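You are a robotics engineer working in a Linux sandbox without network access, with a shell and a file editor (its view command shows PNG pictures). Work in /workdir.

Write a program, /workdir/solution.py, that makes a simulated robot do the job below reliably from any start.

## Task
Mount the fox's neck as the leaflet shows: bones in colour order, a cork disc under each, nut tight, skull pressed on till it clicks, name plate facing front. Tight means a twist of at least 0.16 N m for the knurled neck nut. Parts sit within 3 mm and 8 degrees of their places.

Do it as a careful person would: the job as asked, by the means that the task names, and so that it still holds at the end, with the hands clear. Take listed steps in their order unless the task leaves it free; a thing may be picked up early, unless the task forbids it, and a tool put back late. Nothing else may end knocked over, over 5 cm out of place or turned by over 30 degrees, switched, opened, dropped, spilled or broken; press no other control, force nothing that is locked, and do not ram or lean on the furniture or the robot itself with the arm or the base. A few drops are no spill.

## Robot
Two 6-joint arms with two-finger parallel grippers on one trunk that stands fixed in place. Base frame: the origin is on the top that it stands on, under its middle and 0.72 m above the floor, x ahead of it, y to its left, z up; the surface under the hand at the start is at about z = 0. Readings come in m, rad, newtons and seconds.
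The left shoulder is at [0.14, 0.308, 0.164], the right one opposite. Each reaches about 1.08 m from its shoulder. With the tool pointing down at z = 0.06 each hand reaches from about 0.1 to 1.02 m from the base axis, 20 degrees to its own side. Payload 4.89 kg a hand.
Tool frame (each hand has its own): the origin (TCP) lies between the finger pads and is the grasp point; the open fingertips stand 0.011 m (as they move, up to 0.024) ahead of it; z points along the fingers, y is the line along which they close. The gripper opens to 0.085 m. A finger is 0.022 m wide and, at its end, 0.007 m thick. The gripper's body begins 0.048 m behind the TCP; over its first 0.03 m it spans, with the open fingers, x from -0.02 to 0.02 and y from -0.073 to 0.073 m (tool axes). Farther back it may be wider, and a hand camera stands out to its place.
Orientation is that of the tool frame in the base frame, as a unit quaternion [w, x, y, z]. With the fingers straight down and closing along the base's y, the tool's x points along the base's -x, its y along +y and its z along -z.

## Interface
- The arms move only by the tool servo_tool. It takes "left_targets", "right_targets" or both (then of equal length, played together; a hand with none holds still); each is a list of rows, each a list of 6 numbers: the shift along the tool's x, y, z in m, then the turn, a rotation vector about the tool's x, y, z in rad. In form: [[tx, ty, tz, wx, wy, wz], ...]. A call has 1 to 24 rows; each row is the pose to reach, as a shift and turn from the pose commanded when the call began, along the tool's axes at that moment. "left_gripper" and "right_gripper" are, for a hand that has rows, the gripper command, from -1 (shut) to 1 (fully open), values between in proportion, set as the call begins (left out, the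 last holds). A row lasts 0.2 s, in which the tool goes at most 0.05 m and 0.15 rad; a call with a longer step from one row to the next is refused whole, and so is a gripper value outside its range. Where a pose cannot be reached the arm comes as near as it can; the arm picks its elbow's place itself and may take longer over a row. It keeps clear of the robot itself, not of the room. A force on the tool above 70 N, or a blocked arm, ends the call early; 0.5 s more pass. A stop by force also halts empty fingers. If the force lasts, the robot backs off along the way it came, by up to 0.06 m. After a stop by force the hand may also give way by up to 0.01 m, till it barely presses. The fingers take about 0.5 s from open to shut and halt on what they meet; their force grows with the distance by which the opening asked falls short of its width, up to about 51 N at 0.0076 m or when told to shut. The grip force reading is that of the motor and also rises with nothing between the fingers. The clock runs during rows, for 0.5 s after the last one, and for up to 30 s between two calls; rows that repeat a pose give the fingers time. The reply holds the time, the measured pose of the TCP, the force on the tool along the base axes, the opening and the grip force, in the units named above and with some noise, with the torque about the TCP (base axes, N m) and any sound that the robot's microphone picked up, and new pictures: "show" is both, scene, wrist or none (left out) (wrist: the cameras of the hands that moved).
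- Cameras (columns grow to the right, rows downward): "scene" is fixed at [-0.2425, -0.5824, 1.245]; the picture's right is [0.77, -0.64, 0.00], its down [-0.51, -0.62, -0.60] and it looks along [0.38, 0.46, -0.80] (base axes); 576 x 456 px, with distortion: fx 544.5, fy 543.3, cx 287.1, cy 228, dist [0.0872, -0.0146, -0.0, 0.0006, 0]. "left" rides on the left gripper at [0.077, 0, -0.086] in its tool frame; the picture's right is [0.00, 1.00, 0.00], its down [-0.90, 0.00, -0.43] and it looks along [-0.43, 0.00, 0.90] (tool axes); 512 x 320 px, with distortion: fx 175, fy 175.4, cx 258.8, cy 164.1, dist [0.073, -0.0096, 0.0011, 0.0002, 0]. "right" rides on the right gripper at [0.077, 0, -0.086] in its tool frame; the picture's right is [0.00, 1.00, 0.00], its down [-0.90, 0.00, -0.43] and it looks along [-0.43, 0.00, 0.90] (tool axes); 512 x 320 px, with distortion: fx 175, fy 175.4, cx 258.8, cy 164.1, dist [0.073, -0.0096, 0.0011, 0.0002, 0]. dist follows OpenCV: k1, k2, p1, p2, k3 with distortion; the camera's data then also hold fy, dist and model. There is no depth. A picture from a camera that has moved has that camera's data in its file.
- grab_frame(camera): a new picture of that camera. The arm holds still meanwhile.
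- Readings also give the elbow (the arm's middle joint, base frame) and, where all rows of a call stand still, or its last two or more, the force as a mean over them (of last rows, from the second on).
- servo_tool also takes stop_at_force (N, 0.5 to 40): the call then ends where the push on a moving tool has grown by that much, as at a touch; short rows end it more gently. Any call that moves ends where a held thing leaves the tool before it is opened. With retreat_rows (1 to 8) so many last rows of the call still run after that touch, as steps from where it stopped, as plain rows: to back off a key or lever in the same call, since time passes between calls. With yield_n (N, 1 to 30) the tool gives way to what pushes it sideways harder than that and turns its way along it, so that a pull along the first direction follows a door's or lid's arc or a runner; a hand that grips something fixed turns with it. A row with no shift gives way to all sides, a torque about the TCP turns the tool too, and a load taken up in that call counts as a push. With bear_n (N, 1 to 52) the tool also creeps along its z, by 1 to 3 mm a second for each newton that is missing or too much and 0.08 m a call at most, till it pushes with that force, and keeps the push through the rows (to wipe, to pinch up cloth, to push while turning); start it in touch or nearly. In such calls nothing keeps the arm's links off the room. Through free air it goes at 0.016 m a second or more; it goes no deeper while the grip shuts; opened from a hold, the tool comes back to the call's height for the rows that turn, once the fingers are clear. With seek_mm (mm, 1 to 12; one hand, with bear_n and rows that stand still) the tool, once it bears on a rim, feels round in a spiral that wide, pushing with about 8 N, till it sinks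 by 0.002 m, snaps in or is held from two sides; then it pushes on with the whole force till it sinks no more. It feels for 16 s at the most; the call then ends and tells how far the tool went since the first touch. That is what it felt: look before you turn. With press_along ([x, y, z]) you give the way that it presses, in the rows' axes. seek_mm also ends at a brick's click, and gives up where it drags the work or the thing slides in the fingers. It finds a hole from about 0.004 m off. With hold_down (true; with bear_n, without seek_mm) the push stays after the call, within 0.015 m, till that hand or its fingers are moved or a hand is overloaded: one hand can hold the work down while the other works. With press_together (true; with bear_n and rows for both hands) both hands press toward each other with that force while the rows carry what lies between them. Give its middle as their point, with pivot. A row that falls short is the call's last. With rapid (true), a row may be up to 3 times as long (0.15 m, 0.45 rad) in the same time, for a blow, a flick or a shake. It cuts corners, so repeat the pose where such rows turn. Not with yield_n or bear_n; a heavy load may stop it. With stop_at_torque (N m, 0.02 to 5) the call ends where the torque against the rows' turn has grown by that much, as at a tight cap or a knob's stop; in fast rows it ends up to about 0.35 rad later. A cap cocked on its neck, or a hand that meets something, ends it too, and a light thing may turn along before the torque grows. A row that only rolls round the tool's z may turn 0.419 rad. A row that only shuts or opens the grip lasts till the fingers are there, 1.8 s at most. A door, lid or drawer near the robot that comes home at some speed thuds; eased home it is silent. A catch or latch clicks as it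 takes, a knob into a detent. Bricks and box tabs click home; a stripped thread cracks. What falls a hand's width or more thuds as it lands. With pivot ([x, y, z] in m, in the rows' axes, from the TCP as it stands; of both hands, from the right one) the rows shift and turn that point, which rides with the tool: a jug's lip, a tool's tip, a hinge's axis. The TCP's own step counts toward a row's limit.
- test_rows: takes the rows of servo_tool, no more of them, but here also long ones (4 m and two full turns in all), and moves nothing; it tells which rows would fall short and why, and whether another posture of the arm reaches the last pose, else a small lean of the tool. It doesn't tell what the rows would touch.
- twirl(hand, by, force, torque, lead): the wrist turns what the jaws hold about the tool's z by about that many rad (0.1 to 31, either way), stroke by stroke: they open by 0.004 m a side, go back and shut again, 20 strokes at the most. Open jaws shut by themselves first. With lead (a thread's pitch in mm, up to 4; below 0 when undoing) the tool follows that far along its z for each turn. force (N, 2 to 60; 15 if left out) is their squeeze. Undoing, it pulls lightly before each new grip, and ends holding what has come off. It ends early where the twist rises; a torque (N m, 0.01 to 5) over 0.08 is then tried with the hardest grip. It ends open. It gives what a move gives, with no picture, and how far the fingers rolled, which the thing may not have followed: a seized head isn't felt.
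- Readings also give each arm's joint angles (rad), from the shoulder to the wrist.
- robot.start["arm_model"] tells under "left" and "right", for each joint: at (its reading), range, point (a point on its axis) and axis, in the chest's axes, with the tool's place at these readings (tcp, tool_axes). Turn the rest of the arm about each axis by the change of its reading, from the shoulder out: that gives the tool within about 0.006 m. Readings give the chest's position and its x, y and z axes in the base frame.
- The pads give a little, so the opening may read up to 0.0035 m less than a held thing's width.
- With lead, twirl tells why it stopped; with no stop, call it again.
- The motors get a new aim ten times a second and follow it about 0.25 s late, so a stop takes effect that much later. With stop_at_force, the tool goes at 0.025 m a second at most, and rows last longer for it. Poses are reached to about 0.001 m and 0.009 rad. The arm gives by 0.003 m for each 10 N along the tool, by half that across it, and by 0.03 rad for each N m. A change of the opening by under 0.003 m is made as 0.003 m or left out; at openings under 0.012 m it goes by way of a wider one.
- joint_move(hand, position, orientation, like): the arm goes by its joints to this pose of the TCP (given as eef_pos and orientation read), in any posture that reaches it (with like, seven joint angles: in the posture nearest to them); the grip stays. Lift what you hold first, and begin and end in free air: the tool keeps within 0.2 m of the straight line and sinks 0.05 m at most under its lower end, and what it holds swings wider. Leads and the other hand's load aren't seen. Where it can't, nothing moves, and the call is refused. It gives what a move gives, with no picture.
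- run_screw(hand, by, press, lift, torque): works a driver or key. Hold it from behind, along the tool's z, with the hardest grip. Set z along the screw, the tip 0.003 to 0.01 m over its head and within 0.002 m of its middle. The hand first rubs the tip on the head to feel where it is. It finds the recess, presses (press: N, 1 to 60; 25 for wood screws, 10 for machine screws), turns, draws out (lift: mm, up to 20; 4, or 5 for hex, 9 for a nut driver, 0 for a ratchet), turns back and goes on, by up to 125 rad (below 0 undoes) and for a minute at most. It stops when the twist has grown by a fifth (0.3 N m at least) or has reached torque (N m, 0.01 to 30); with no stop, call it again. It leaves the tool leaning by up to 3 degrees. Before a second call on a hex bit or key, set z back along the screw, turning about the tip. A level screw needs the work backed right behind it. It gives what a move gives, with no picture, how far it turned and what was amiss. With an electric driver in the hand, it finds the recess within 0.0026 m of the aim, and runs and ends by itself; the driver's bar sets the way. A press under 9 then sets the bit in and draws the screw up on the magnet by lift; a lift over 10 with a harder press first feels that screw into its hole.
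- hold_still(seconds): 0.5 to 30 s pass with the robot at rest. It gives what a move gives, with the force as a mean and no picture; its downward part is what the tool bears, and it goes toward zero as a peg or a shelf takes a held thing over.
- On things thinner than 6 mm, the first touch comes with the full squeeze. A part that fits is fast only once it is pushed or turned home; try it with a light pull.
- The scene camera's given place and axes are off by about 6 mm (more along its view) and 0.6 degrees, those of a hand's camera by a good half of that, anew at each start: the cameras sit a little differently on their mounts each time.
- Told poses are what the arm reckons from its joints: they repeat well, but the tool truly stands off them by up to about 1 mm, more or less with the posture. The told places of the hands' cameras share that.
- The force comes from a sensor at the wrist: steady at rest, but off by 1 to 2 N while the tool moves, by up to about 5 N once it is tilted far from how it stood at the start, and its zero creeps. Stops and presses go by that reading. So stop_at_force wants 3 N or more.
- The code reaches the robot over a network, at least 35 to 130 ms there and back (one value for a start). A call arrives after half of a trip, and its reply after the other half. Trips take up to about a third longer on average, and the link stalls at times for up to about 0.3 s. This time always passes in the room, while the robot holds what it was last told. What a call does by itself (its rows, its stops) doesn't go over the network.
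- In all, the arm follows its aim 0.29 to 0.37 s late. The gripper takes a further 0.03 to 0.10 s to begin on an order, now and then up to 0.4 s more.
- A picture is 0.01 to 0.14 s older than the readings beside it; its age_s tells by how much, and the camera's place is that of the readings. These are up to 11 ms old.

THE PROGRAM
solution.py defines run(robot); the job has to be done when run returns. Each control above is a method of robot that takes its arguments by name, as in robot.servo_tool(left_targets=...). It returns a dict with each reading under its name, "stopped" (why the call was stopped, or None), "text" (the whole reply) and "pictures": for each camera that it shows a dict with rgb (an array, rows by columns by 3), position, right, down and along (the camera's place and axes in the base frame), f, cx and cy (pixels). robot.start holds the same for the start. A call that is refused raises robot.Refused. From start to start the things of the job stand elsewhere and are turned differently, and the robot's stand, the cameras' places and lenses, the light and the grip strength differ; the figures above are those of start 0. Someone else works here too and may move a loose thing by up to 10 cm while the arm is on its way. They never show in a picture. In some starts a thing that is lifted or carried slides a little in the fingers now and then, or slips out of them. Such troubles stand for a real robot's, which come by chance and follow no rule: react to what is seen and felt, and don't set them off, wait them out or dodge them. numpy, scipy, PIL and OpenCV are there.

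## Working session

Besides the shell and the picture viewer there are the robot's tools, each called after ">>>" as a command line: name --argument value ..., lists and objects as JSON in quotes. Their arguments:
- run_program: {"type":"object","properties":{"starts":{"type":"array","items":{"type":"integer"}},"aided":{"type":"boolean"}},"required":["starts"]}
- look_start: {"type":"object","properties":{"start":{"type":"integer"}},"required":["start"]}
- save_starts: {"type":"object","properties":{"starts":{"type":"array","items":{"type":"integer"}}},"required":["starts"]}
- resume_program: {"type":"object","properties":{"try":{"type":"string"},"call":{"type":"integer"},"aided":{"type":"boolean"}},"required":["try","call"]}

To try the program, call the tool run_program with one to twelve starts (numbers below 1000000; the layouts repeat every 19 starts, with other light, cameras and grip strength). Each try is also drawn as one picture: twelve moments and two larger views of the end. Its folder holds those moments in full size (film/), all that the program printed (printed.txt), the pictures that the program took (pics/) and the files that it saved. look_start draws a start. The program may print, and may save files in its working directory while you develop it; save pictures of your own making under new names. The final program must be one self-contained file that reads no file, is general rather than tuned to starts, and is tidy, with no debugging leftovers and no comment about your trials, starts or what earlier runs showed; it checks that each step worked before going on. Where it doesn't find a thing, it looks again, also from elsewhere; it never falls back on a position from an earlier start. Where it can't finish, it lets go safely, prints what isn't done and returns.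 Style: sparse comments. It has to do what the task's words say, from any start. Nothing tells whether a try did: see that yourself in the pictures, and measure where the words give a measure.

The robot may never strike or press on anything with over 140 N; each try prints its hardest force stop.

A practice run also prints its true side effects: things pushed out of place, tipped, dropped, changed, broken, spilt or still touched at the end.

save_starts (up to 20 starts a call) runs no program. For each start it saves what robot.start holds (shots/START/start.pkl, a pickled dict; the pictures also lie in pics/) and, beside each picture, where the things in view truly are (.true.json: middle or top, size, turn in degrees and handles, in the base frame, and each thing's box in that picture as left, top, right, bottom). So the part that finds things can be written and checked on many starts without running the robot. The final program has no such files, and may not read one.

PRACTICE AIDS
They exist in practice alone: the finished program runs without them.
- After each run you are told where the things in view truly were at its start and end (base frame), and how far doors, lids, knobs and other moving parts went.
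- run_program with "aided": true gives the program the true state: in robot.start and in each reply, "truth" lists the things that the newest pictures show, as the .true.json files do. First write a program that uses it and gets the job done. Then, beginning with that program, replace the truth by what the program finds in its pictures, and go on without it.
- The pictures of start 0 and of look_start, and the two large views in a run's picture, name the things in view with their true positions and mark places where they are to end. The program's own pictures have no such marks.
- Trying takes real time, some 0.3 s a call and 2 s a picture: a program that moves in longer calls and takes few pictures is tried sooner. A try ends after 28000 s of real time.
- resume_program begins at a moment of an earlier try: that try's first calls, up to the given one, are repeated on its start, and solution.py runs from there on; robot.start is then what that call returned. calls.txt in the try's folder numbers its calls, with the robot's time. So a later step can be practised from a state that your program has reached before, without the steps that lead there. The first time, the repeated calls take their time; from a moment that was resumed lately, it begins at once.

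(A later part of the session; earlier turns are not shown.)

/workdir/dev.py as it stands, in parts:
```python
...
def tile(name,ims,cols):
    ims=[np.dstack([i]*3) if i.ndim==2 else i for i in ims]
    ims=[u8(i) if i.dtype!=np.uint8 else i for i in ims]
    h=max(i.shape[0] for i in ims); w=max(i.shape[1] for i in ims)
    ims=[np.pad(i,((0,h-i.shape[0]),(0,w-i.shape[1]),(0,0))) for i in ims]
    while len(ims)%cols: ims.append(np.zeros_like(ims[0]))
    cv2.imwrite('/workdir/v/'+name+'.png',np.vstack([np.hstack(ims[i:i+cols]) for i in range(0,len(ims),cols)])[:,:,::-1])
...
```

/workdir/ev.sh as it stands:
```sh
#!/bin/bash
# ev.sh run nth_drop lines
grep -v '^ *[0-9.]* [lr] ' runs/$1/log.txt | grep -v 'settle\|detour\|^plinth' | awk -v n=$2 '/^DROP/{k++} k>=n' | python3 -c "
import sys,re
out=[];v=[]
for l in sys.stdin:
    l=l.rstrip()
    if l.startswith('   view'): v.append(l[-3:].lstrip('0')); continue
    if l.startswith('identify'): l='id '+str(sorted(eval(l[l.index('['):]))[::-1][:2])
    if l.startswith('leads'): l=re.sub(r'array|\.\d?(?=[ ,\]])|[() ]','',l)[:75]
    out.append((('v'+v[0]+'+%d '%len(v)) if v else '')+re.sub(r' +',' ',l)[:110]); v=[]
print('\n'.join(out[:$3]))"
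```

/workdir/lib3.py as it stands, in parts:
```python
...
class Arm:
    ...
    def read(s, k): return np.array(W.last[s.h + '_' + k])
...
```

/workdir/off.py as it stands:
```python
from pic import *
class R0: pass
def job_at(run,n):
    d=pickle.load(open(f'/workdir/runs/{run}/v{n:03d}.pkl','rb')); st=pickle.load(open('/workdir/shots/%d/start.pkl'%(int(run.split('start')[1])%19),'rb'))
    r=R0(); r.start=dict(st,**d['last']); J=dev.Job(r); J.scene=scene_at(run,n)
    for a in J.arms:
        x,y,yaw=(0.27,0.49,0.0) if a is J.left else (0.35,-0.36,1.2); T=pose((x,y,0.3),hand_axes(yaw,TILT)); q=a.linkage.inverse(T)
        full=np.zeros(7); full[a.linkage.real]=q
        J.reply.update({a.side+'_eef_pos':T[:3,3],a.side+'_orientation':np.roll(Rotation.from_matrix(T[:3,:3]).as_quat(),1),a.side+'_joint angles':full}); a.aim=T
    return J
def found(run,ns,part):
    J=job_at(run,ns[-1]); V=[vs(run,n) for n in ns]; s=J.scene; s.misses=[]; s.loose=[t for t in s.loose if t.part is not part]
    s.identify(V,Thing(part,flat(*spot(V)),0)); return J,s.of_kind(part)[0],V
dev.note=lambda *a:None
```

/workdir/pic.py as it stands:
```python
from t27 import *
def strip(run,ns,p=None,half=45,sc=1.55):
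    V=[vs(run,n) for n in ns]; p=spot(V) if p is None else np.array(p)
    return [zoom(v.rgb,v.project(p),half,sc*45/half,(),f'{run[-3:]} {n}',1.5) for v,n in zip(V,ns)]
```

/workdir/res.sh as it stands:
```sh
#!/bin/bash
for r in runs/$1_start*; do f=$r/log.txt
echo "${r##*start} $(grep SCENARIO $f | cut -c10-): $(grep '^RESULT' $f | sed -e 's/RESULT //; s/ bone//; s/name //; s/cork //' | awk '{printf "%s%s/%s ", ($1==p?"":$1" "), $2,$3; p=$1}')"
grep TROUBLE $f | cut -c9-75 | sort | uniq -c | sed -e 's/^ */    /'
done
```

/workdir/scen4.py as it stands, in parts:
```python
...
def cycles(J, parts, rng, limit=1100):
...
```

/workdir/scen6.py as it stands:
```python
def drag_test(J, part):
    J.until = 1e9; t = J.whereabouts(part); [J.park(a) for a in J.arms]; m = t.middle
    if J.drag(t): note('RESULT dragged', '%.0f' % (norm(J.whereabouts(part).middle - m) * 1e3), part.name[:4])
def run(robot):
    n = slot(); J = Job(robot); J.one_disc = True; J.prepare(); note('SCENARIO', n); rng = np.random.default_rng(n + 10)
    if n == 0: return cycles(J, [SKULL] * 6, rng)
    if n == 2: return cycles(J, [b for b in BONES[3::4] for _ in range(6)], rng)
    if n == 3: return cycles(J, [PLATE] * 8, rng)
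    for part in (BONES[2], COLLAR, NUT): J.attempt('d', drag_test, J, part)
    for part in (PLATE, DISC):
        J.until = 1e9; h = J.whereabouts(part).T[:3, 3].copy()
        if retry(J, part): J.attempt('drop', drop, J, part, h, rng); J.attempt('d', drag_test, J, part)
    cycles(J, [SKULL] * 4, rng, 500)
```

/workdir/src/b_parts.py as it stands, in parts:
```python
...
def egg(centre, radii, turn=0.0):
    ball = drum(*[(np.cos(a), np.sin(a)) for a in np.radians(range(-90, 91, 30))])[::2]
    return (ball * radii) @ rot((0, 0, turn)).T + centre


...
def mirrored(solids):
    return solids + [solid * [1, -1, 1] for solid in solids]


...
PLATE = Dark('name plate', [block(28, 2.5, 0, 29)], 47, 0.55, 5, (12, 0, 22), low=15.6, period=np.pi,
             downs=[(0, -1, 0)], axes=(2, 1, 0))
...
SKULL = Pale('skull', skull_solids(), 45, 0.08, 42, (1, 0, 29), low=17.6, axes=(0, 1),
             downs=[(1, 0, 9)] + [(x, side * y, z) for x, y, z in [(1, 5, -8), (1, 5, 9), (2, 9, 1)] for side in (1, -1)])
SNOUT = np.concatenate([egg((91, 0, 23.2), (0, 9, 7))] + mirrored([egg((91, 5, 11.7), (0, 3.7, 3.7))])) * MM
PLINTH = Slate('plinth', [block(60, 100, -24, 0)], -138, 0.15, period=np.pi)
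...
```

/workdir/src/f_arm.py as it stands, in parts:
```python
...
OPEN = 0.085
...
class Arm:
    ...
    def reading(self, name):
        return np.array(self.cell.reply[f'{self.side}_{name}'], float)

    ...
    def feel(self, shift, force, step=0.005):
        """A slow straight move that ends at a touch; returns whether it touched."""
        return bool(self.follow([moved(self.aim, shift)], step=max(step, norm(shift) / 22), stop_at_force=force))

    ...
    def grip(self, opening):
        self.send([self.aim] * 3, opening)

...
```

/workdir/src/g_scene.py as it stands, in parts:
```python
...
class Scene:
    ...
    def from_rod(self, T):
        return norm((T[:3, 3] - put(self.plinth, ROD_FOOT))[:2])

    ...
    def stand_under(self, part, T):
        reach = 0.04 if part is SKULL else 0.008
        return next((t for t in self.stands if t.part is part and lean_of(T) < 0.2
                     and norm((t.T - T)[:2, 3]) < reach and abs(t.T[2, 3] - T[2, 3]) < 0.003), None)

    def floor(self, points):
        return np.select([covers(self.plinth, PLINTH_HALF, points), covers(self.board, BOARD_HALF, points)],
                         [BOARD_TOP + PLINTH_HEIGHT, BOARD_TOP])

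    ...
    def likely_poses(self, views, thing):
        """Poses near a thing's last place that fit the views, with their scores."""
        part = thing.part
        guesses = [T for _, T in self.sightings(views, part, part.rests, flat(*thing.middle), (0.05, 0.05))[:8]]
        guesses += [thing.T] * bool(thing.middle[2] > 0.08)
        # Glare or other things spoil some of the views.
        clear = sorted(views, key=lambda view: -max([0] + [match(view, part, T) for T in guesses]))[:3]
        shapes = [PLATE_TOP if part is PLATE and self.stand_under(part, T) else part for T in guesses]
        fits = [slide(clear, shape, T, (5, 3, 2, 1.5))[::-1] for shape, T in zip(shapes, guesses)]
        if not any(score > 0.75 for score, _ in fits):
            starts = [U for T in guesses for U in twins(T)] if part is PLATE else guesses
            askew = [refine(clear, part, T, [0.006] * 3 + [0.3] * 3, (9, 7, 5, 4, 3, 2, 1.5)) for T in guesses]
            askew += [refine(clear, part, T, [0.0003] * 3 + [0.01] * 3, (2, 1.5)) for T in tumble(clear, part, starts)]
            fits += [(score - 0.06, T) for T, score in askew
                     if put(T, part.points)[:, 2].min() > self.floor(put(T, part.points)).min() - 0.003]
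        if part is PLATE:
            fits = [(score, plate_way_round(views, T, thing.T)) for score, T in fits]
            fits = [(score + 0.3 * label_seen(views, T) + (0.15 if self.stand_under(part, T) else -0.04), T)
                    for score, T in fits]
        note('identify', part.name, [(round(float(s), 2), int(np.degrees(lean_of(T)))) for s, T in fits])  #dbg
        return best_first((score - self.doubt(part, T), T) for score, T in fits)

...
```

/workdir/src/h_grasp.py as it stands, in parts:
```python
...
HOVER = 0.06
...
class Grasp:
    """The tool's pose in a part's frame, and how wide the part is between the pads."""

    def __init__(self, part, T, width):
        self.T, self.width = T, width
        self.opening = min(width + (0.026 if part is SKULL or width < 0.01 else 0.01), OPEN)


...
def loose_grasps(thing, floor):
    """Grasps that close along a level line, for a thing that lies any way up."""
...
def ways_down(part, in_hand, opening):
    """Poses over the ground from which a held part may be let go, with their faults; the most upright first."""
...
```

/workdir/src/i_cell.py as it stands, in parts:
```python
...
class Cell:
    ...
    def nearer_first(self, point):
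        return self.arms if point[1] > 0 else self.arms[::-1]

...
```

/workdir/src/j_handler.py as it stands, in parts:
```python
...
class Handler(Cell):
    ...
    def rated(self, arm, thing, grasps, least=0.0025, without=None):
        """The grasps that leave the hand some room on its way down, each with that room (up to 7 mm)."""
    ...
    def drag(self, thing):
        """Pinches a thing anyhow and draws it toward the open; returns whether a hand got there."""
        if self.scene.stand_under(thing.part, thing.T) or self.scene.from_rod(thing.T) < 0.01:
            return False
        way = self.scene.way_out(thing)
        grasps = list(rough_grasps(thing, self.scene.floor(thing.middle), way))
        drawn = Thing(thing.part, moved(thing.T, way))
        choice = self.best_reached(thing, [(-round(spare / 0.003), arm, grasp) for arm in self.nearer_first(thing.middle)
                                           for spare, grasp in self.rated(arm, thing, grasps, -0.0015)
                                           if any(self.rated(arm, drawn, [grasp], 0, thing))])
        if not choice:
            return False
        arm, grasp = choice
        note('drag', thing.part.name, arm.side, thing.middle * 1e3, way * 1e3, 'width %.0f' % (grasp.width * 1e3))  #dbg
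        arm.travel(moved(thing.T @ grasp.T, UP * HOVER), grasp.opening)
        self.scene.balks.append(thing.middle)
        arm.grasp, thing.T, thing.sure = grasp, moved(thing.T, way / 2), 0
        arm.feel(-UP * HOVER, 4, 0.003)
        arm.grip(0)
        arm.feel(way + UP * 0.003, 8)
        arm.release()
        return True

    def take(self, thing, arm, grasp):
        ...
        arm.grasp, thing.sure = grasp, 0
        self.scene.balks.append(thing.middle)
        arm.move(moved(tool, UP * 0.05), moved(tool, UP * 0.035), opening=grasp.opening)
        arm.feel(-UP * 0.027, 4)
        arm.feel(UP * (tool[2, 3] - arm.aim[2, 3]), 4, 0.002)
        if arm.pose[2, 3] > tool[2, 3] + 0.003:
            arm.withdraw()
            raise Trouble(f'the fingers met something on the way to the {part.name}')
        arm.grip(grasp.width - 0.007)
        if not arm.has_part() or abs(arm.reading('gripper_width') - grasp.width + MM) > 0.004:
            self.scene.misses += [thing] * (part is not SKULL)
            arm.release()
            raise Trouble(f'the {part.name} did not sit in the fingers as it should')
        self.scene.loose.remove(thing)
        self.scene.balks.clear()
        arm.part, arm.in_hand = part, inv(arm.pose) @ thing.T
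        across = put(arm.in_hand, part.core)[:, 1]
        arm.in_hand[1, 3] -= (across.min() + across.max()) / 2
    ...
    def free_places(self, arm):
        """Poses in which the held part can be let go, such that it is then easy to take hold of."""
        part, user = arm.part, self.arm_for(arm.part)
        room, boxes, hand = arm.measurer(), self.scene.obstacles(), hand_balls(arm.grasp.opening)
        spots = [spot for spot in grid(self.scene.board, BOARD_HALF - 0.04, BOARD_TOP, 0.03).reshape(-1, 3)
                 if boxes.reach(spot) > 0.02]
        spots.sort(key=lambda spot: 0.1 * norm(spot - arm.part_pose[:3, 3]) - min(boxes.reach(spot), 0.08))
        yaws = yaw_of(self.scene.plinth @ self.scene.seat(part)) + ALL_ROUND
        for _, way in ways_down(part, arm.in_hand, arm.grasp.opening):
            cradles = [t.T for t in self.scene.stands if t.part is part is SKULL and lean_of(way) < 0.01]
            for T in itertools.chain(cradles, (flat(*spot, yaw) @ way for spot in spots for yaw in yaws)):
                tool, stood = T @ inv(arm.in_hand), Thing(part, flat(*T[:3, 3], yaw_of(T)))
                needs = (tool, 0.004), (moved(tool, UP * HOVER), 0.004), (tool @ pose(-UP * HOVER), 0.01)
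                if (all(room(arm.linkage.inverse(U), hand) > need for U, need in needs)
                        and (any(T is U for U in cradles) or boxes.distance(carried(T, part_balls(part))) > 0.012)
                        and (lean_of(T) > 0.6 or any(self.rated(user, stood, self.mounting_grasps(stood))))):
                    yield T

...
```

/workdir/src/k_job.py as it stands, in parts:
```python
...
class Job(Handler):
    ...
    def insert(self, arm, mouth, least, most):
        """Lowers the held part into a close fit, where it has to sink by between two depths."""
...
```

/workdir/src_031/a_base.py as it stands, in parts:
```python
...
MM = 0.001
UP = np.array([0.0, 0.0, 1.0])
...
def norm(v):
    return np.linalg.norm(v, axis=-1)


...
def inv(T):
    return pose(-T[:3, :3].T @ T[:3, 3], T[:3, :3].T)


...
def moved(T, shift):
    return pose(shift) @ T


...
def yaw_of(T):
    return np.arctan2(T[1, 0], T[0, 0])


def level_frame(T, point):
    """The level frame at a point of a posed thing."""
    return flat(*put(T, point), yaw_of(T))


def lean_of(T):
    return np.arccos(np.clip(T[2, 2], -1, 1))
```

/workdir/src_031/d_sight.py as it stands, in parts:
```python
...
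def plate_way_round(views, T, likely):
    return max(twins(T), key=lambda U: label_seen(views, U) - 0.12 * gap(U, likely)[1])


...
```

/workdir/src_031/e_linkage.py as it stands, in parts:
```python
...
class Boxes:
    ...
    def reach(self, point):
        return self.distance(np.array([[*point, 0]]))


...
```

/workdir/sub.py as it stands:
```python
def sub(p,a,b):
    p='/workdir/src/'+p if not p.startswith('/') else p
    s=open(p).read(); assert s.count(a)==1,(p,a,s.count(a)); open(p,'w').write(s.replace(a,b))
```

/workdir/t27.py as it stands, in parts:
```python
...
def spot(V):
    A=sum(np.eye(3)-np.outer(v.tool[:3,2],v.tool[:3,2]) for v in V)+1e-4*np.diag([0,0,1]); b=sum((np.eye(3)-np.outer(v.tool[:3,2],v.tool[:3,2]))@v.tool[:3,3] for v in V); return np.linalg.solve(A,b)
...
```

```bash
cd /workdir && cat src/d_sight.py | sed -n 1,140p; sed -n 333,342p runs/035_start123/log.txt | cut -c1-200
```

```text
# Finding things.

SEARCH_STEP = 0.002
MOUNT_SPREAD = [0.004, 0.004, 0.005, 0.006, 0.006, 0.006]


def grid(frame, half, z, step=SEARCH_STEP):
    x, y = (np.arange(-h, h + step / 2, step) for h in half)
    return put(frame, np.stack(np.meshgrid(x, y, [z - frame[2, 3]], indexing='ij'), -1)[:, :, 0])


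def find_board(views):
    """The board's pose, from its wooden rim."""
    step, size = 0.004, np.array([0.55, 0.75])
    points = grid(flat(0.4, 0, 0), size, BOARD_TOP, step)
    ridge = np.zeros(points.shape[:2], np.float32)
    for view in views:
        warm = sample(view.warmth * view.free, view.project(points))
        ridge = np.maximum(ridge, np.clip(cv2.morphologyEx(warm, cv2.MORPH_TOPHAT, np.ones((7, 7))) / 0.1, 0, 1))
    ridge = cv2.GaussianBlur(ridge, (0, 0), 1)
    best = (0, None)
    for yaw in np.radians(np.arange(-30, 30.1, 1)):
        corners = put(flat(0, 0, 0, yaw), oblong(*(BOARD_HALF - 0.005), 0))[:, 1::-1] / step
        half = np.ceil(corners.max(0)).astype(int) + 1
        rim = np.zeros(2 * half[::-1] + 1, np.float32)
        cv2.polylines(rim, [np.round(corners + half).astype(np.int32)], True, 1.0)
        _, score, _, (j, i) = cv2.minMaxLoc(cv2.matchTemplate(ridge, rim / rim.sum(), cv2.TM_CCORR))
        if score > best[0]:
            best = score, flat(*points[i + half[1], j + half[0]], yaw)
    return best[1] if best[0] > 0.35 else None


def board_colour(views, board):
    points = grid(board, BOARD_HALF - 0.02, BOARD_TOP, 0.005)
    pixels = np.concatenate([sample(v.raw, v.project(points))[v.shows(v.project(points))] for v in views])
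    grey = pixels.mean(1) + 1e-3
    return np.median(pixels / grey[:, None], 0) * np.median(grey)


def colour_at(views, points):
    pixels = [sample(v.rgb, v.project(points)[None])[0][v.shows(v.project(points))] for v in views]
    return np.median(np.concatenate([np.ones((1, 3)), *pixels]), 0) + 1e-4


def stencil(view, part, T, corner, shape):
    """Masks of a part's surface and of a band around it, in a window of the picture."""
    inside = view.silhouette(T, part.solids, corner, shape)
    band = cv2.dilate(inside, np.ones((7, 7), np.uint8)) - inside
    if part.hole:
        inside &= 1 - view.silhouette(T, [ring(0.6 * part.hole, part.height * (T[2, 2] > 0), 8)], corner, shape)
    return inside, band


def in_sight(view, part, T):
    return view.shows(view.project(put(T, part.points[::3]))).mean()


def match(view, part, T):
    """How well a part at a pose explains the picture, up to about 1."""
    inside, band = (mask & view.free > 0 for mask in stencil(view, part, T, (0, 0), None))
    if not inside.any() or not band.any():
        return 0.0
    likeness = part.likeness(view)
    return part.colour_fit(np.median(view.rgb[inside], 0) + 1e-4) * (likeness[inside].mean() - likeness[band].mean())


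def refine(views, part, T, spread, reaches=(3, 2, 1.5, 1.5)):
    """The pose near T at which a part's outline fits best, and how sure that sighting is."""
    images, frame = [part.contrast(view) for view in views], level_frame(T, part.grip)

    def placed(x):
        return nudged(frame, x) @ inv(frame) @ T

    def edges(x):
        return [edge_set(v, image, outline(v, placed(x), part.solids), placed, x) for v, image in zip(views, images)]

    x, share = fit(edges, spread, reaches)
    return placed(x), np.sqrt(share * np.clip(np.mean([match(view, part, placed(x)) for view in views] or 0), 0, 1))


def slide(views, part, T, reaches=(3, 2, 1.5, 1.5)):
    """Like refine, for a part that keeps its height and lean."""
    return refine(views, part, T, [0.003, 0.003, 0, 0, 0, 0.12 if part.period or abs(T[2, 2]) < 0.99 else 0], reaches)


def best_turn(view, part, likeness, centre):
    """The flat pose near a point at which a part's silhouette covers most of its colour."""
    middle = UP * part.points[:, 2].mean()
    uv = view.project(centre + middle)
    sweep = view.project(centre + drum((part.radius, part.points[:, 2].min()), (part.radius, part.height)))
    size = int(np.abs(sweep - uv).max()) + 4
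    slack = size * (3 if part.period == 0 else 5) // 10
    if size > 200:
        return 0, None
    window = cv2.getRectSubPix(np.pad(likeness, 1).astype(np.float32), (2 * (size + slack) + 1,) * 2, tuple(uv + 1))
    best = (-1, None)
    for yaw in np.arange(0, part.period or 0.1, np.pi / 15):
        inside, band = stencil(view, part, flat(*centre, yaw), uv - size, (2 * size + 1,) * 2)
        kernel = (inside / max(inside.sum(), 1) - band / max(band.sum(), 1)).astype(np.float32)
        _, score, _, spot = cv2.minMaxLoc(cv2.matchTemplate(window, kernel, cv2.TM_CCORR))
        if score > best[0]:
            best = score, flat(*(view.at_height(uv + spot - slack, (centre + middle)[2]) - middle), yaw)
    return best


def search(view, part, places, allowed, count):
    """Flat poses on a grid of places at which the part is seen, with their scores."""
    likeness = part.likeness(view) * view.free
    core = max(np.ptp(part.solids[0], axis=0)[:2].min() / SEARCH_STEP, 8)
    plan = sample(likeness, view.project(places + UP * part.points[:, 2].mean()))
    heat = (cv2.GaussianBlur(plan, (0, 0), core / 3.5) - 0.7 * cv2.GaussianBlur(plan, (0, 0), core)) * allowed
    found = []
    for _ in range(count):
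        _, top, _, (j, i) = cv2.minMaxLoc(heat)
        if top < 0.15:
            break
        cv2.circle(heat, (j, i), int(1.3 * core), 0, -1)
        score, T = best_turn(view, part, likeness, places[i, j])
        if score > 0.2 and norm(T[:3, 3] - places[i, j]) > 0.006:
            score, T = best_turn(view, part, likeness, T[:3, 3])
        if score < 0.2 or any(gap(T, other)[0] < 0.005 for _, other in found):
            continue
        T, score = slide([view], part, T)
        found.append((score * min(1, 1.5 * in_sight(view, part, T)), T))
    return found


def best_first(found):
    return sorted(found, key=lambda f: -f[0])


def distinct(found, distance):
    """The best sighting at each spot, best first."""
    kept = []
    for score, T in best_first(found):
        if all(gap(T, U)[0] > distance for _, U in kept):
            kept.append((score, T))
    return kept
 738.8 l 21 T [336.2 423.  296.4] e [-0.7 -0.1  0.7] F [0.5 1.5 3.7] w 84.8
 741.2 l 8 T [269.  489.4 300. ] e [-1.  -0.6  0. ] F [1.5 1.6 4.4] w 84.8
drag skull left [336.1  83.   62.8] [40.  0.  0.] width 46
 746.9 l 16 T [337.5  86.3 141.7] e [-0.4  0.1 -0.7] F [1.7 0.9 1.6] w 73.0
 752.0 l 22 T [338.   86.4  83.9] e [0.3 0.2 1.8] F [1.7 0.3 0.6] w 73.0 4 stopped in row 22 (left hand): the force on the tool changed by as much as was asked; the commanded pose now lies on the row'
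 754.3 l 3 T [339.4  86.5  92.2] e [1.7 0.3 8.3] F [ 0.4 -0.6 24.2] w 38.1
 755.5 l 10 T [342.2  86.3 100. ] e [-35.5   0.1  13.1] F [-0.2  0.4 26.5] w 25.0 8 stops so far: 1, the hardest at 70 N stopped in row 3 (left hand): the force on the tool passed its limit at 70 N (t
 758.6 l 3 T [342.7  87.  104.1] e [0.5 0.7 4.1] F [1.9 1.2 1.4] w 73.0 stops so far: 1, the hardest at 70 N
 760.2 l 4 T [354.8 109.9 146.6] e [-1.4  0.5 -7. ] F [1.4 0.6 1.3] w 73.0 stops so far: 1, the hardest at 70 N
 761.4 l 2 T [356.1 109.6 153.7] e [-0.1  0.2  0.1] F [1.7 0.9 2. ] w 73.0 stops so far: 1, the hardest at 70 N
```

```bash
cd /workdir && cat > e.py <<'E'
from sub import sub
sub('j_handler.py','''        if self.scene.stand_under(thing.part, thing.T) or self.scene.from_rod(thing.T) < 0.01:''','''        if thing.part is SKULL or self.scene.stand_under(thing.part, thing.T) or self.scene.from_rod(thing.T) < 0.01:''')
sub('j_handler.py','''        arm.feel(-UP * HOVER, 4, 0.003)
        arm.grip(0)
        arm.feel(way + UP * 0.003, 8)
''','''        if not arm.feel(-UP * HOVER, 4, 0.003):
            arm.grip(0)
            if norm(arm.force) < 15:
                arm.feel(way + UP * 0.003, 8)
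''')
sub('b_parts.py','np.concatenate([egg((91, 0, 23.2), (0, 9, 7))] + mirrored([egg((91, 5, 11.7), (0, 3.7, 3.7))])) * MM','egg((91, 0, 19.5), (0, 13.5, 12)) * MM')
sub('j_handler.py','''abs(arm.reading('gripper_width') - grasp.width + MM) > 0.004:''','''abs(arm.reading('gripper_width') - grasp.width + MM) > leeway:''')
sub('j_handler.py','''        arm.grip(grasp.width - 0.007)
''','''        leeway = 0.009 if part is SKULL and grasp.width != part.width else 0.004
        arm.grip(grasp.width - leeway - 0.003)
''')
sub('g_scene.py','''            fits = [(score, plate_way_round(views, T, thing.T)) for score, T in fits]
''','''            middle = UP * part.height / 2
            fits = [(score, T if lean_of(T) > 0.15 else moved(level_frame(T, middle), -middle)) for score, T in fits]
            fits = [(score, plate_way_round(views, T, thing.T)) for score, T in fits]
''')
sub('j_handler.py','''                 if boxes.reach(spot) > 0.02]''','''                 if boxes.reach(spot) > 0.02 and (abs(spot[1]) < 0.13 or self.nearer_first(spot)[0] is user)]''')
E
python3 e.py; cat > t32.py <<'E'
from off import *
for run,ns,part in [('035_start124',range(23,28),PLATE),('035_start124',range(29,34),PLATE),('035_start124',range(123,128),PLATE),('035_start123',range(51,56),SKULL),('034_start121',range(23,28),SKULL),('034_start120',range(56,61),SKULL),('035_start123',range(64,69),SKULL)]:
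    J,t,V=found(run,list(ns),part); print(part.name,t.T[:3,3]*1e3,'%.0f %.0f %.2f'%(np.degrees(yaw_of(t.T)),np.degrees(lean_of(t.T)),t.sure))
    g=list(loose_grasps(t,J.scene.floor(t.middle)))
    for a in J.arms: print('   ',a.side,len(g),[(round(float(s)*1e3,1),round(float(x.width)*1e3),[round(float(f),1) for f,_ in ways_down(part,inv(x.T),x.opening)[:1]]) for s,x in J.rated(a,t,g,-0.0015)][:5])
E
python3 t32.py 2>&1 | head -30
```

```text
name plate [ 336.17 -123.43    8.49] 90 0 1.06
    left 66 [(7.0, 56, [0.0]), (7.0, 56, [0.0]), (7.0, 5, [0.0]), (7.0, 5, [0.0]), (7.0, 56, [0.0])]
    right 66 [(7.0, 56, [0.0]), (7.0, 56, [0.0]), (7.0, 5, [0.0]), (7.0, 5, [0.0]), (7.0, 56, [0.0])]
name plate [444.9   59.08   8.74] 61 0 0.81
    left 66 [(7.0, 56, [0.0]), (7.0, 5, [0.0]), (7.0, 5, [0.0]), (0.2, 5, [0.0]), (4.9, 5, [0.0])]
    right 66 [(7.0, 56, [0.0]), (7.0, 56, [0.0]), (7.0, 5, [0.0]), (7.0, 5, [0.0]), (7.0, 56, [0.0])]
name plate [422.8  326.24   9.08] 90 0 1.07
    left 66 [(7.0, 56, [0.0]), (7.0, 5, [0.0]), (7.0, 5, [0.0]), (-0.8, 56, [0.0]), (7.0, 56, [0.0])]
    right 66 [(7.0, 56, [0.0]), (7.0, 56, [0.0]), (7.0, 5, [0.0]), (7.0, 5, [0.0]), (7.0, 56, [0.0])]
skull [341.57  61.07  32.32] 88 3 0.84
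    left 24 [(2.7, 27, [0.0]), (7.0, 27, [0.0]), (7.0, 27, [0.0]), (7.0, 27, [0.0]), (7.0, 27, [0.0])]
    right 24 [(7.0, 27, [0.0]), (7.0, 27, [0.0]), (7.0, 27, [0.0]), (7.0, 27, [0.0]), (7.0, 27, [0.0])]
skull [454.09 110.97  55.8 ] 150 149 0.63
    left 22 []
    right 22 []
skull [391.89  83.91  16.56] 52 42 0.60
    left 24 [(3.1, 25, [0.0]), (3.1, 25, [0.0]), (1.6, 25, [0.1]), (2.1, 25, [0.0]), (0.7, 25, [0.3])]
    right 24 [(3.1, 25, [0.0]), (1.7, 25, [0.1]), (3.0, 25, [0.0]), (-1.1, 25, [0.0]), (7.0, 25, [0.0])]
skull [326.67  67.6   37.55] 104 25 0.80
    left 22 [(7.0, 26, [0.0]), (7.0, 26, [0.0]), (7.0, 26, [0.0]), (5.4, 26, [0.0]), (7.0, 26, [0.0])]
    right 22 [(0.0, 26, [0.0]), (7.0, 26, [0.0]), (7.0, 26, [0.0]), (-0.8, 26, [0.0]), (3.6, 26, [0.0])]
```

```bash
cd /workdir && cat > e.py <<'E'
from sub import sub
sub('h_grasp.py','''    """The tool's pose in a part's frame, and how wide the part is between the pads."""

    def __init__(self, part, T, width):
        self.T, self.width = T, width
        self.opening = min(width + (0.026 if part is SKULL or width < 0.01 else 0.01), OPEN)
''','''    """The tool's pose in a part's frame, and how wide the part is between the pads, give or take a leeway."""

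    def __init__(self, part, T, width):
        by_snout = part is SKULL and width < part.width
        self.T, self.width, self.leeway = T, width, 0.009 if by_snout else 0.004
        wide = width < 0.01 or part is SKULL and not by_snout
        self.opening = min(width + self.leeway + (0.022 if wide else 0.006), OPEN)
''')
sub('j_handler.py','''        leeway = 0.009 if part is SKULL and grasp.width != part.width else 0.004
        arm.grip(grasp.width - leeway - 0.003)
''','''        arm.grip(grasp.width - grasp.leeway - 0.003)
''')
sub('j_handler.py','+ MM) > leeway:','+ MM) > grasp.leeway:')
E
python3 e.py; python3 t32.py 2>&1 | tail -12
python3 - <<'E'
s=open('/workdir/scen6.py').read()
a=s.index('    if n == 0')
open('/workdir/scen6.py','w').write(s[:a].replace('n + 10','n + 20')+'''    cycles(J, [PLATE] * 10 if n % 3 == 2 else [SKULL] * 7, rng)
''')
E
rm -rf scen_slots; mkdir scen_slots; chmod 777 scen_slots; ./build.sh "scen4.py scen6.py"
```

```text
skull [341.57  61.07  32.32] 88 3 0.84
    left 24 [(2.7, 27, [0.0]), (7.0, 27, [0.0]), (7.0, 27, [0.0]), (7.0, 27, [0.0]), (7.0, 27, [0.0])]
    right 24 [(7.0, 27, [0.0]), (7.0, 27, [0.0]), (7.0, 27, [0.0]), (7.0, 27, [0.0]), (7.0, 27, [0.0])]
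skull [454.09 110.97  55.8 ] 150 149 0.63
    left 22 []
    right 22 []
skull [391.89  83.91  16.56] 52 42 0.60
    left 24 [(1.4, 25, [0.0]), (1.4, 25, [0.0]), (0.1, 25, [0.0]), (0.4, 25, [0.0]), (-0.5, 25, [0.3])]
    right 24 [(1.4, 25, [0.0]), (0.1, 25, [0.0]), (1.2, 25, [0.0]), (-1.1, 25, [0.0]), (5.4, 25, [0.0])]
skull [326.67  67.6   37.55] 104 25 0.80
    left 22 [(7.0, 26, [0.0]), (7.0, 26, [0.0]), (7.0, 26, [0.0]), (5.4, 26, [0.0]), (7.0, 26, [0.0])]
    right 22 [(0.0, 26, [0.0]), (7.0, 26, [0.0]), (7.0, 26, [0.0]), (-0.8, 26, [0.0]), (3.6, 26, [0.0])]
2203 solution.py
```

>>> run_program --starts '[126,127,128,129]' --aided true

```text
start 126: the program ran to its end; ended at 1277 s after 525 calls; force stops 0; side effects: vixen name is still touched; picture: runs/036_start126/film.png
truly, at the start (base frame, m): slate plinth middle [0.29, 0.11, 0.126], turned -90.0 degrees; wooden collar middle [0.413, 0.412, 0.018], turned -28.0 degrees; cork disc middle [0.22, 0.275, 0.02], turned -90.0 degrees; purple neck bone middle [0.367, -0.401, 0.018], turned -90.0 degrees; cork disc middle [0.22, 0.335, 0.02], turned -90.0 degrees; blue neck bone middle [0.291, -0.308, 0.018], turned -90.0 degrees; cork disc middle [0.22, 0.395, 0.02], turned -90.0 degrees; teal neck bone middle [0.443, -0.305, 0.018], turned -90.0 degrees; cork disc middle [0.28, 0.275, 0.02], turned -90.0 degrees; green neck bone middle [0.215, -0.303, 0.018], turned -90.0 degrees; cork disc middle [0.28, 0.335, 0.02], turned -90.0 degrees; yellow neck bone middle [0.367, -0.302, 0.018], turned -90.0 degrees; cork disc middle [0.28, 0.395, 0.02], turned -90.0 degrees; orange neck bone middle [0.215, -0.389, 0.018], turned -90.0 degrees; cork disc middle [0.34, 0.275, 0.02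], turned -90.0 degrees; red neck bone middle [0.215, -0.206, 0.018], turned -90.0 degrees
truly, at the end (base frame, m): slate plinth middle [0.29, 0.11, 0.126], turned -90.0 degrees; wooden collar middle [0.413, 0.412, 0.018], turned -28.0 degrees; cork disc middle [0.22, 0.275, 0.02], turned -90.0 degrees; purple neck bone middle [0.367, -0.401, 0.018], turned -90.0 degrees; blue neck bone middle [0.291, -0.308, 0.018], turned -90.0 degrees; teal neck bone middle [0.443, -0.305, 0.018], turned -90.0 degrees; green neck bone middle [0.215, -0.303, 0.018], turned -90.0 degrees; yellow neck bone middle [0.367, -0.302, 0.018], turned -90.0 degrees; orange neck bone middle [0.215, -0.389, 0.018], turned -90.0 degrees; cork disc middle [0.34, 0.275, 0.02], turned -90.0 degrees; red neck bone middle [0.215, -0.206, 0.018], turned -90.0 degrees; pink neck bone middle [0.291, -0.386, 0.018], turned -90.0 degrees; fox name plate middle [0.216, 0.109, 0.066], turned -90.0 degrees; knurled neck nut middle [0.44, 0.0, 0.016], turned -90.0 degrees; vixen skull middle [0.43, 0.187, 0.035], turned -90.0 degrees; fox neck board middle [0.33, 0.0, 0.013], turned -90.0 degrees

start 127: the program ran to its end; ended at 551 s after 164 calls; force stops 0; side effects: none; picture: runs/036_start127/film.png
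truly, at the start (base frame, m): slate plinth middle [0.29, 0.11, 0.126], turned -90.0 degrees; wooden collar middle [0.333, 0.4, 0.018], turned -108.0 degrees; cork disc middle [0.22, 0.275, 0.02], turned -90.0 degrees; purple neck bone middle [0.367, -0.401, 0.018], turned -90.0 degrees; cork disc middle [0.22, 0.335, 0.02], turned -90.0 degrees; blue neck bone middle [0.291, -0.308, 0.018], turned -90.0 degrees; cork disc middle [0.22, 0.395, 0.02], turned -90.0 degrees; teal neck bone middle [0.443, -0.305, 0.018], turned -90.0 degrees; cork disc middle [0.28, 0.275, 0.02], turned -90.0 degrees; green neck bone middle [0.215, -0.303, 0.018], turned -90.0 degrees; cork disc middle [0.28, 0.335, 0.02], turned -90.0 degrees; yellow neck bone middle [0.373, -0.312, 0.018], turned -10.0 degrees; cork disc middle [0.28, 0.395, 0.02], turned -90.0 degrees; orange neck bone middle [0.215, -0.389, 0.018], turned -90.0 degrees; cork disc middle [0.34, 0.275, 0.02], turned -90.0 degrees; red neck bone middle [0.215, -0.206, 0.018], turned -90.0 degrees
truly, at the end (base frame, m): slate plinth middle [0.29, 0.11, 0.126], turned -90.0 degrees; wooden collar middle [0.333, 0.4, 0.018], turned -108.0 degrees; cork disc middle [0.22, 0.275, 0.02], turned -90.0 degrees; purple neck bone middle [0.367, -0.401, 0.018], turned -90.0 degrees; cork disc middle [0.22, 0.335, 0.02], turned -90.0 degrees; blue neck bone middle [0.291, -0.308, 0.018], turned -90.0 degrees; cork disc middle [0.22, 0.395, 0.02], turned -90.0 degrees; teal neck bone middle [0.443, -0.305, 0.018], turned -90.0 degrees; cork disc middle [0.28, 0.275, 0.02], turned -90.0 degrees; green neck bone middle [0.215, -0.303, 0.018], turned -90.0 degrees; cork disc middle [0.28, 0.335, 0.02], turned -90.0 degrees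; yellow neck bone middle [0.373, -0.312, 0.018], turned -10.0 degrees; cork disc middle [0.28, 0.395, 0.02], turned -90.0 degrees; orange neck bone middle [0.215, -0.389, 0.018], turned -90.0 degrees; cork disc middle [0.34, 0.275, 0.02], turned -90.0 degrees; cork disc middle [0.34, 0.335, 0.02], turned -90.0 degrees

start 128: the program ran to its end; ended at 1416 s after 465 calls; force stops 0; side effects: vixen skull is still touched; vixen skull was dropped, not set down; picture: runs/036_start128/film.png
truly, at the start (base frame, m): slate plinth middle [0.29, 0.11, 0.126], turned -90.0 degrees; wooden collar middle [0.366, 0.418, 0.018], turned 175.0 degrees; cork disc middle [0.22, 0.275, 0.02], turned -90.0 degrees; purple neck bone middle [0.367, -0.401, 0.018], turned -90.0 degrees; cork disc middle [0.22, 0.335, 0.02], turned -90.0 degrees; blue neck bone middle [0.291, -0.308, 0.018], turned -90.0 degrees; cork disc middle [0.22, 0.395, 0.02], turned -90.0 degrees; teal neck bone middle [0.468, -0.294, 0.018], turned 53.0 degrees; cork disc middle [0.28, 0.275, 0.02], turned -90.0 degrees; green neck bone middle [0.215, -0.303, 0.018], turned -90.0 degrees; cork disc middle [0.28, 0.335, 0.02], turned -90.0 degrees; yellow neck bone middle [0.363, -0.298, 0.018], turned 107.0 degrees; cork disc middle [0.28, 0.395, 0.02], turned -90.0 degrees; orange neck bone middle [0.215, -0.389, 0.018], turned -90.0 degrees; cork disc middle [0.34, 0.275, 0.02], turned -90.0 degrees; red neck bone middle [0.215, -0.206, 0.018], turned -90.0 degrees
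truly, at the end (base frame, m): slate plinth middle [0.29, 0.11, 0.126], turned -90.0 degrees; wooden collar middle [0.366, 0.418, 0.018], turned 175.0 degrees; cork disc middle [0.22, 0.275, 0.02], turned -90.0 degrees; purple neck bone middle [0.367, -0.401, 0.018], turned -90.0 degrees; cork disc middle [0.22, 0.335, 0.02], turned -90.0 degrees; blue neck bone middle [0.291, -0.308, 0.018], turned -90.0 degrees; cork disc middle [0.22, 0.395, 0.02], turned -90.0 degrees; teal neck bone middle [0.468, -0.294, 0.018], turned 53.0 degrees; cork disc middle [0.28, 0.275, 0.02], turned -90.0 degrees; green neck bone middle [0.215, -0.303, 0.018], turned -90.0 degrees; cork disc middle [0.28, 0.335, 0.02], turned -90.0 degrees; yellow neck bone middle [0.363, -0.298, 0.018], turned 107.0 degrees; cork disc middle [0.28, 0.395, 0.02], turned -90.0 degrees; orange neck bone middle [0.215, -0.389, 0.018], turned -90.0 degrees; cork disc middle [0.34, 0.275, 0.02], turned -90.0 degrees; red neck bone middle [0.215, -0.206, 0.018], turned -90.0 degrees

start 129: the program ran to its end; ended at 637 s after 164 calls; force stops 0; side effects: none; picture: runs/036_start129/film.png
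truly, at the start (base frame, m): slate plinth middle [0.29, 0.11, 0.126], turned -90.0 degrees; wooden collar middle [0.424, 0.323, 0.018], turned -112.0 degrees; cork disc middle [0.22, 0.275, 0.02], turned -90.0 degrees; purple neck bone middle [0.367, -0.401, 0.018], turned -90.0 degrees; cork disc middle [0.22, 0.335, 0.02], turned -90.0 degrees; blue neck bone middle [0.291, -0.308, 0.018], turned -90.0 degrees; cork disc middle [0.22, 0.395, 0.02], turned -90.0 degrees; teal neck bone middle [0.443, -0.305, 0.018], turned -90.0 degrees; cork disc middle [0.28, 0.275, 0.02], turned -90.0 degrees; green neck bone middle [0.215, -0.303, 0.018], turned -90.0 degrees; cork disc middle [0.28, 0.335, 0.02], turned -90.0 degrees; yellow neck bone middle [0.37, -0.29, 0.018], turned 165.0 degrees; cork disc middle [0.28, 0.395, 0.02], turned -90.0 degrees; orange neck bone middle [0.215, -0.389, 0.018], turned -90.0 degrees; cork disc middle [0.34, 0.275, 0.02], turned -90.0 degrees; red neck bone middle [0.21, -0.182, 0.018], turned -179.0 degrees
truly, at the end (base frame, m): slate plinth middle [0.29, 0.11, 0.126], turned -90.0 degrees; wooden collar middle [0.424, 0.323, 0.018], turned -112.0 degrees; cork disc middle [0.22, 0.275, 0.02], turned -90.0 degrees; purple neck bone middle [0.367, -0.401, 0.018], turned -90.0 degrees; cork disc middle [0.22, 0.335, 0.02], turned -90.0 degrees; blue neck bone middle [0.291, -0.308, 0.018], turned -90.0 degrees; cork disc middle [0.22, 0.395, 0.02], turned -90.0 degrees; teal neck bone middle [0.443, -0.305, 0.018], turned -90.0 degrees; cork disc middle [0.28, 0.275, 0.02], turned -90.0 degrees; green neck bone middle [0.215, -0.303, 0.018], turned -90.0 degrees; cork disc middle [0.28, 0.335, 0.02], turned -90.0 degrees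; yellow neck bone middle [0.37, -0.29, 0.018], turned 165.0 degrees; cork disc middle [0.28, 0.395, 0.02], turned -90.0 degrees; orange neck bone middle [0.215, -0.389, 0.018], turned -90.0 degrees; cork disc middle [0.34, 0.275, 0.02], turned -90.0 degrees; red neck bone middle [0.21, -0.182, 0.018], turned -179.0 degrees
```

```bash
cd /workdir; ./res.sh 036 | head -30
```

```text
126 2: plate 1/203 1/331 1/133 1/200 2/318 
    1 it slipped out of the fingers 
127 3: skull 1/80 1/84 0/291 
    5 the skull lies where no hand gets at it 
128 1: skull 1/82 2/243 1/264 3/399 1/332 
    1 the skull did not sit in the fingers as it should 
    2 the skull lies where no hand gets at it 
129 0: skull 0/543 
    1 late
    4 the skull lies where no hand gets at it 
```

```bash
cd /workdir; ./ev.sh 036_start127 3 14; echo; ./ev.sh 036_start129 1 14; echo; ./ev.sh 036_start128 2 70
```

```text
DROP skull [367.1 121.3 128.9]
v33+5 id [(0.69, 26), (0.69, 26)]
found skull [371.5 96.9 13.4] yaw 98 lean 27 sure 0.69
TROUBLE the skull lies where no hand gets at it
v38+5 id [(0.7, 26), (0.7, 26)]
found skull [371.4 96.9 13.3] yaw 98 lean 27 sure 0.70
TROUBLE the skull lies where no hand gets at it
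v43+5 id [(0.69, 26), (0.69, 26)]
found skull [371.2 96.8 13.6] yaw 98 lean 27 sure 0.69
TROUBLE the skull lies where no hand gets at it
v48+5 id [(0.72, 26), (0.72, 26)]
found skull [371.2 97.1 13.2] yaw 98 lean 27 sure 0.72
TROUBLE the skull lies where no hand gets at it
v53+5 id [(0.69, 26), (0.69, 26)]

DROP skull [359.1 159.3 164.2]
v15+5 id [(0.22, 96), (0.18, 96)]
v20+4 leads[0.49,[465,124,12],0.48,[463,127,57],0.34,[325,-464,0],0.34,[152,-105,
v24+5 id [(0.5, 151), (0.39, 150)]
found skull [477.8 128.3 53.3] yaw 91 lean 151 sure 0.50
TROUBLE the skull lies where no hand gets at it
v29+5 id [(0.52, 149), (0.42, 150)]
found skull [478.2 128.3 53.1] yaw 91 lean 150 sure 0.52
TROUBLE the skull lies where no hand gets at it
v34+5 id [(0.47, 151), (0.46, 151)]
found skull [477.6 128. 53.1] yaw 91 lean 152 sure 0.47
TROUBLE the skull lies where no hand gets at it
v39+5 id [(0.49, 150), (0.38, 150)]
found skull [477.8 128.1 53.2] yaw 91 lean 151 sure 0.49

DROP skull [417. 84.9 233.9]
v24+5 id [(0.71, 4), (0.7, 4)]
found skull [436.3 56.2 9.4] yaw 116 lean 4 sure 0.71
lay ready skull left of 13 width 27.0
v29+3 measured closely 0.64
take skull [435.9 56.8 9.5] [ -4.1 1.6 116.1] yaw -1.11 tilt -0.29
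TROUBLE the skull did not sit in the fingers as it should
v32+5 id [(0.73, 4), (0.72, 4)]
found skull [438.5 55. 9.5] yaw 117 lean 4 sure 0.73
lay ready skull left of 19 width 27.0
v37+2 measured closely 0.73
take skull [439.4 55.5 9.5] [ -3.8 2.3 117.3] yaw 2.05 tilt 0.05
put down skull [425.9 139.5 12. ] yaw 89 lean 0
v39+5 id [(0.7, 0), (0.66, 0)]
found skull [424.6 139.2 12. ] yaw 89 lean 0 sure 0.70
v44+3 measured closely 0.81
take skull [424.4 139.2 11.8] [-0.5 0.2 88.8] yaw -1.59 tilt -0.01
v47+1 in hand skull [ 0.6 0.4 -0.1] [ 0.1 -1.6 -0.4] 0.65
RESULT skull 2 243
DROP skull [399. 124.2 80.1]
v48+5 id [(0.76, 19), (0.76, 19)]
found skull [400.7 114.8 11. ] yaw 91 lean 20 sure 0.76
lay ready skull left of 17 width 26.0
v53+1 take skull [400.9 115.1 11. ] [-17.6 -13.1 90.4] yaw 1.59 tilt -0.00
put down skull [ 333.5 -108.9 9. ] yaw 60 lean 0
v54+5 id [(0.63, 3), (0.62, 2)]
found skull [ 331.9 -108.3 9.2] yaw 62 lean 3 sure 0.63
lay ready skull right of 30 width 27.0
v59+3 measured closely 0.86
take skull [ 331.8 -108.9 9.7] [-1.9 3.8 61.7] yaw 1.08 tilt 0.02
put down skull [423.5 311.1 9. ] yaw 60 lean 0
v62+5 id [(0.66, 3), (0.65, 3)]
found skull [424.7 308.9 9.4] yaw 61 lean 4 sure 0.66
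v67+3 measured closely 0.71
take skull [424.1 309.5 9.5] [-2.5 3.1 60.4] yaw -2.09 tilt -0.07
v70+1 in hand skull [ 0.3 -0.1 -0.6] [ 0.1 -2.2 0.2] 0.63
RESULT skull 1 264
DROP skull [383.4 125.6 210.7]
v71+5 id [(0.74, 15), (0.73, 15)]
found skull [394.7 100.7 10.8] yaw 87 lean 15 sure 0.74
TROUBLE the skull lies where no hand gets at it
v76+5 id [(0.78, 14), (0.78, 14)]
found skull [394.1 101.1 10.2] yaw 87 lean 15 sure 0.78
lay ready skull left of 15 width 26.1
v81+3 measured closely 0.82
TROUBLE the skull lies where no hand gets at it
v84+5 id [(0.74, 15), (0.74, 15)]
found skull [394.5 100.9 11. ] yaw 88 lean 15 sure 0.74
lay ready skull left of 10 width 26.1
v89+3 measured closely 0.80
take skull [394.7 100.9 10.9] [-13.7 -7.7 87.3] yaw 1.52 tilt -0.00
put down skull [ 333.5 -108.9 9. ] yaw 60 lean 0
v92+5 id [(0.6, 3), (0.6, 3)]
found skull [ 331.2 -107.7 9.6] yaw 61 lean 3 sure 0.60
lay ready skull right of 30 width 27.0
v97+3 measured closely 0.86
take skull [ 331.1 -108. 9.7] [-1.9 4. 60.2] yaw 1.05 tilt 0.02
put down skull [423.5 311.1 9. ] yaw 60 lean 0
v100+5 id [(0.6, 4), (0.6, 3)]
found skull [423.1 309.7 9.1] yaw 60 lean 4 sure 0.60
v105+3 measured closely 0.71
take skull [422.7 309.9 9.6] [-2.9 3. 59.7] yaw -2.10 tilt -0.07
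v108+1 in hand skull [ 0.3 0.1 -0.2] [ 0.3 -1.7 0.5] 0.64
RESULT skull 3 399
DROP skull [364.3 139.6 216.9]
v109+5 id [(0.37, 96), (0.31, 96)]
v114+4 found skull [437.7 98.2 0. ] yaw 55 lean 0 sure 0.00
v118+5 id [(0.61, 150), (0.57, 150)]
found skull [429.4 112.2 53.7] yaw 50 lean 151 sure 0.61
lay ready skull left of 11 width 26.3
```

```bash
cd /workdir && cat > t33.py <<'E'
from off import *
ims=strip('036_start127',[33,34,35,36,37],(0.39,0.15,0.03),75,1.1)+strip('036_start129',[24,25,26,27,28],(0.45,0.17,0.03),75,1.1)+strip('036_start128',[109,110,111,112,113],(0.43,0.18,0.03),75,1.1)
tile('c',[cv2.resize(i,None,fx=2.2,fy=2.2) for i in ims],5)
E
sed -i 's/sc\*45\/half/sc*45\/half/' pic.py; python3 - <<'E'
import sys; sys.path.insert(0,'/workdir')
import os; os.chdir('/workdir')
from off import *
ims=strip('036_start127',[33,35,36,37],(0.39,0.15,0.03),90,3.2)+strip('036_start129',[24,26,27,28],(0.45,0.17,0.03),90,3.2)
tile('c',ims,4)
E
```

```text
(no output)
```

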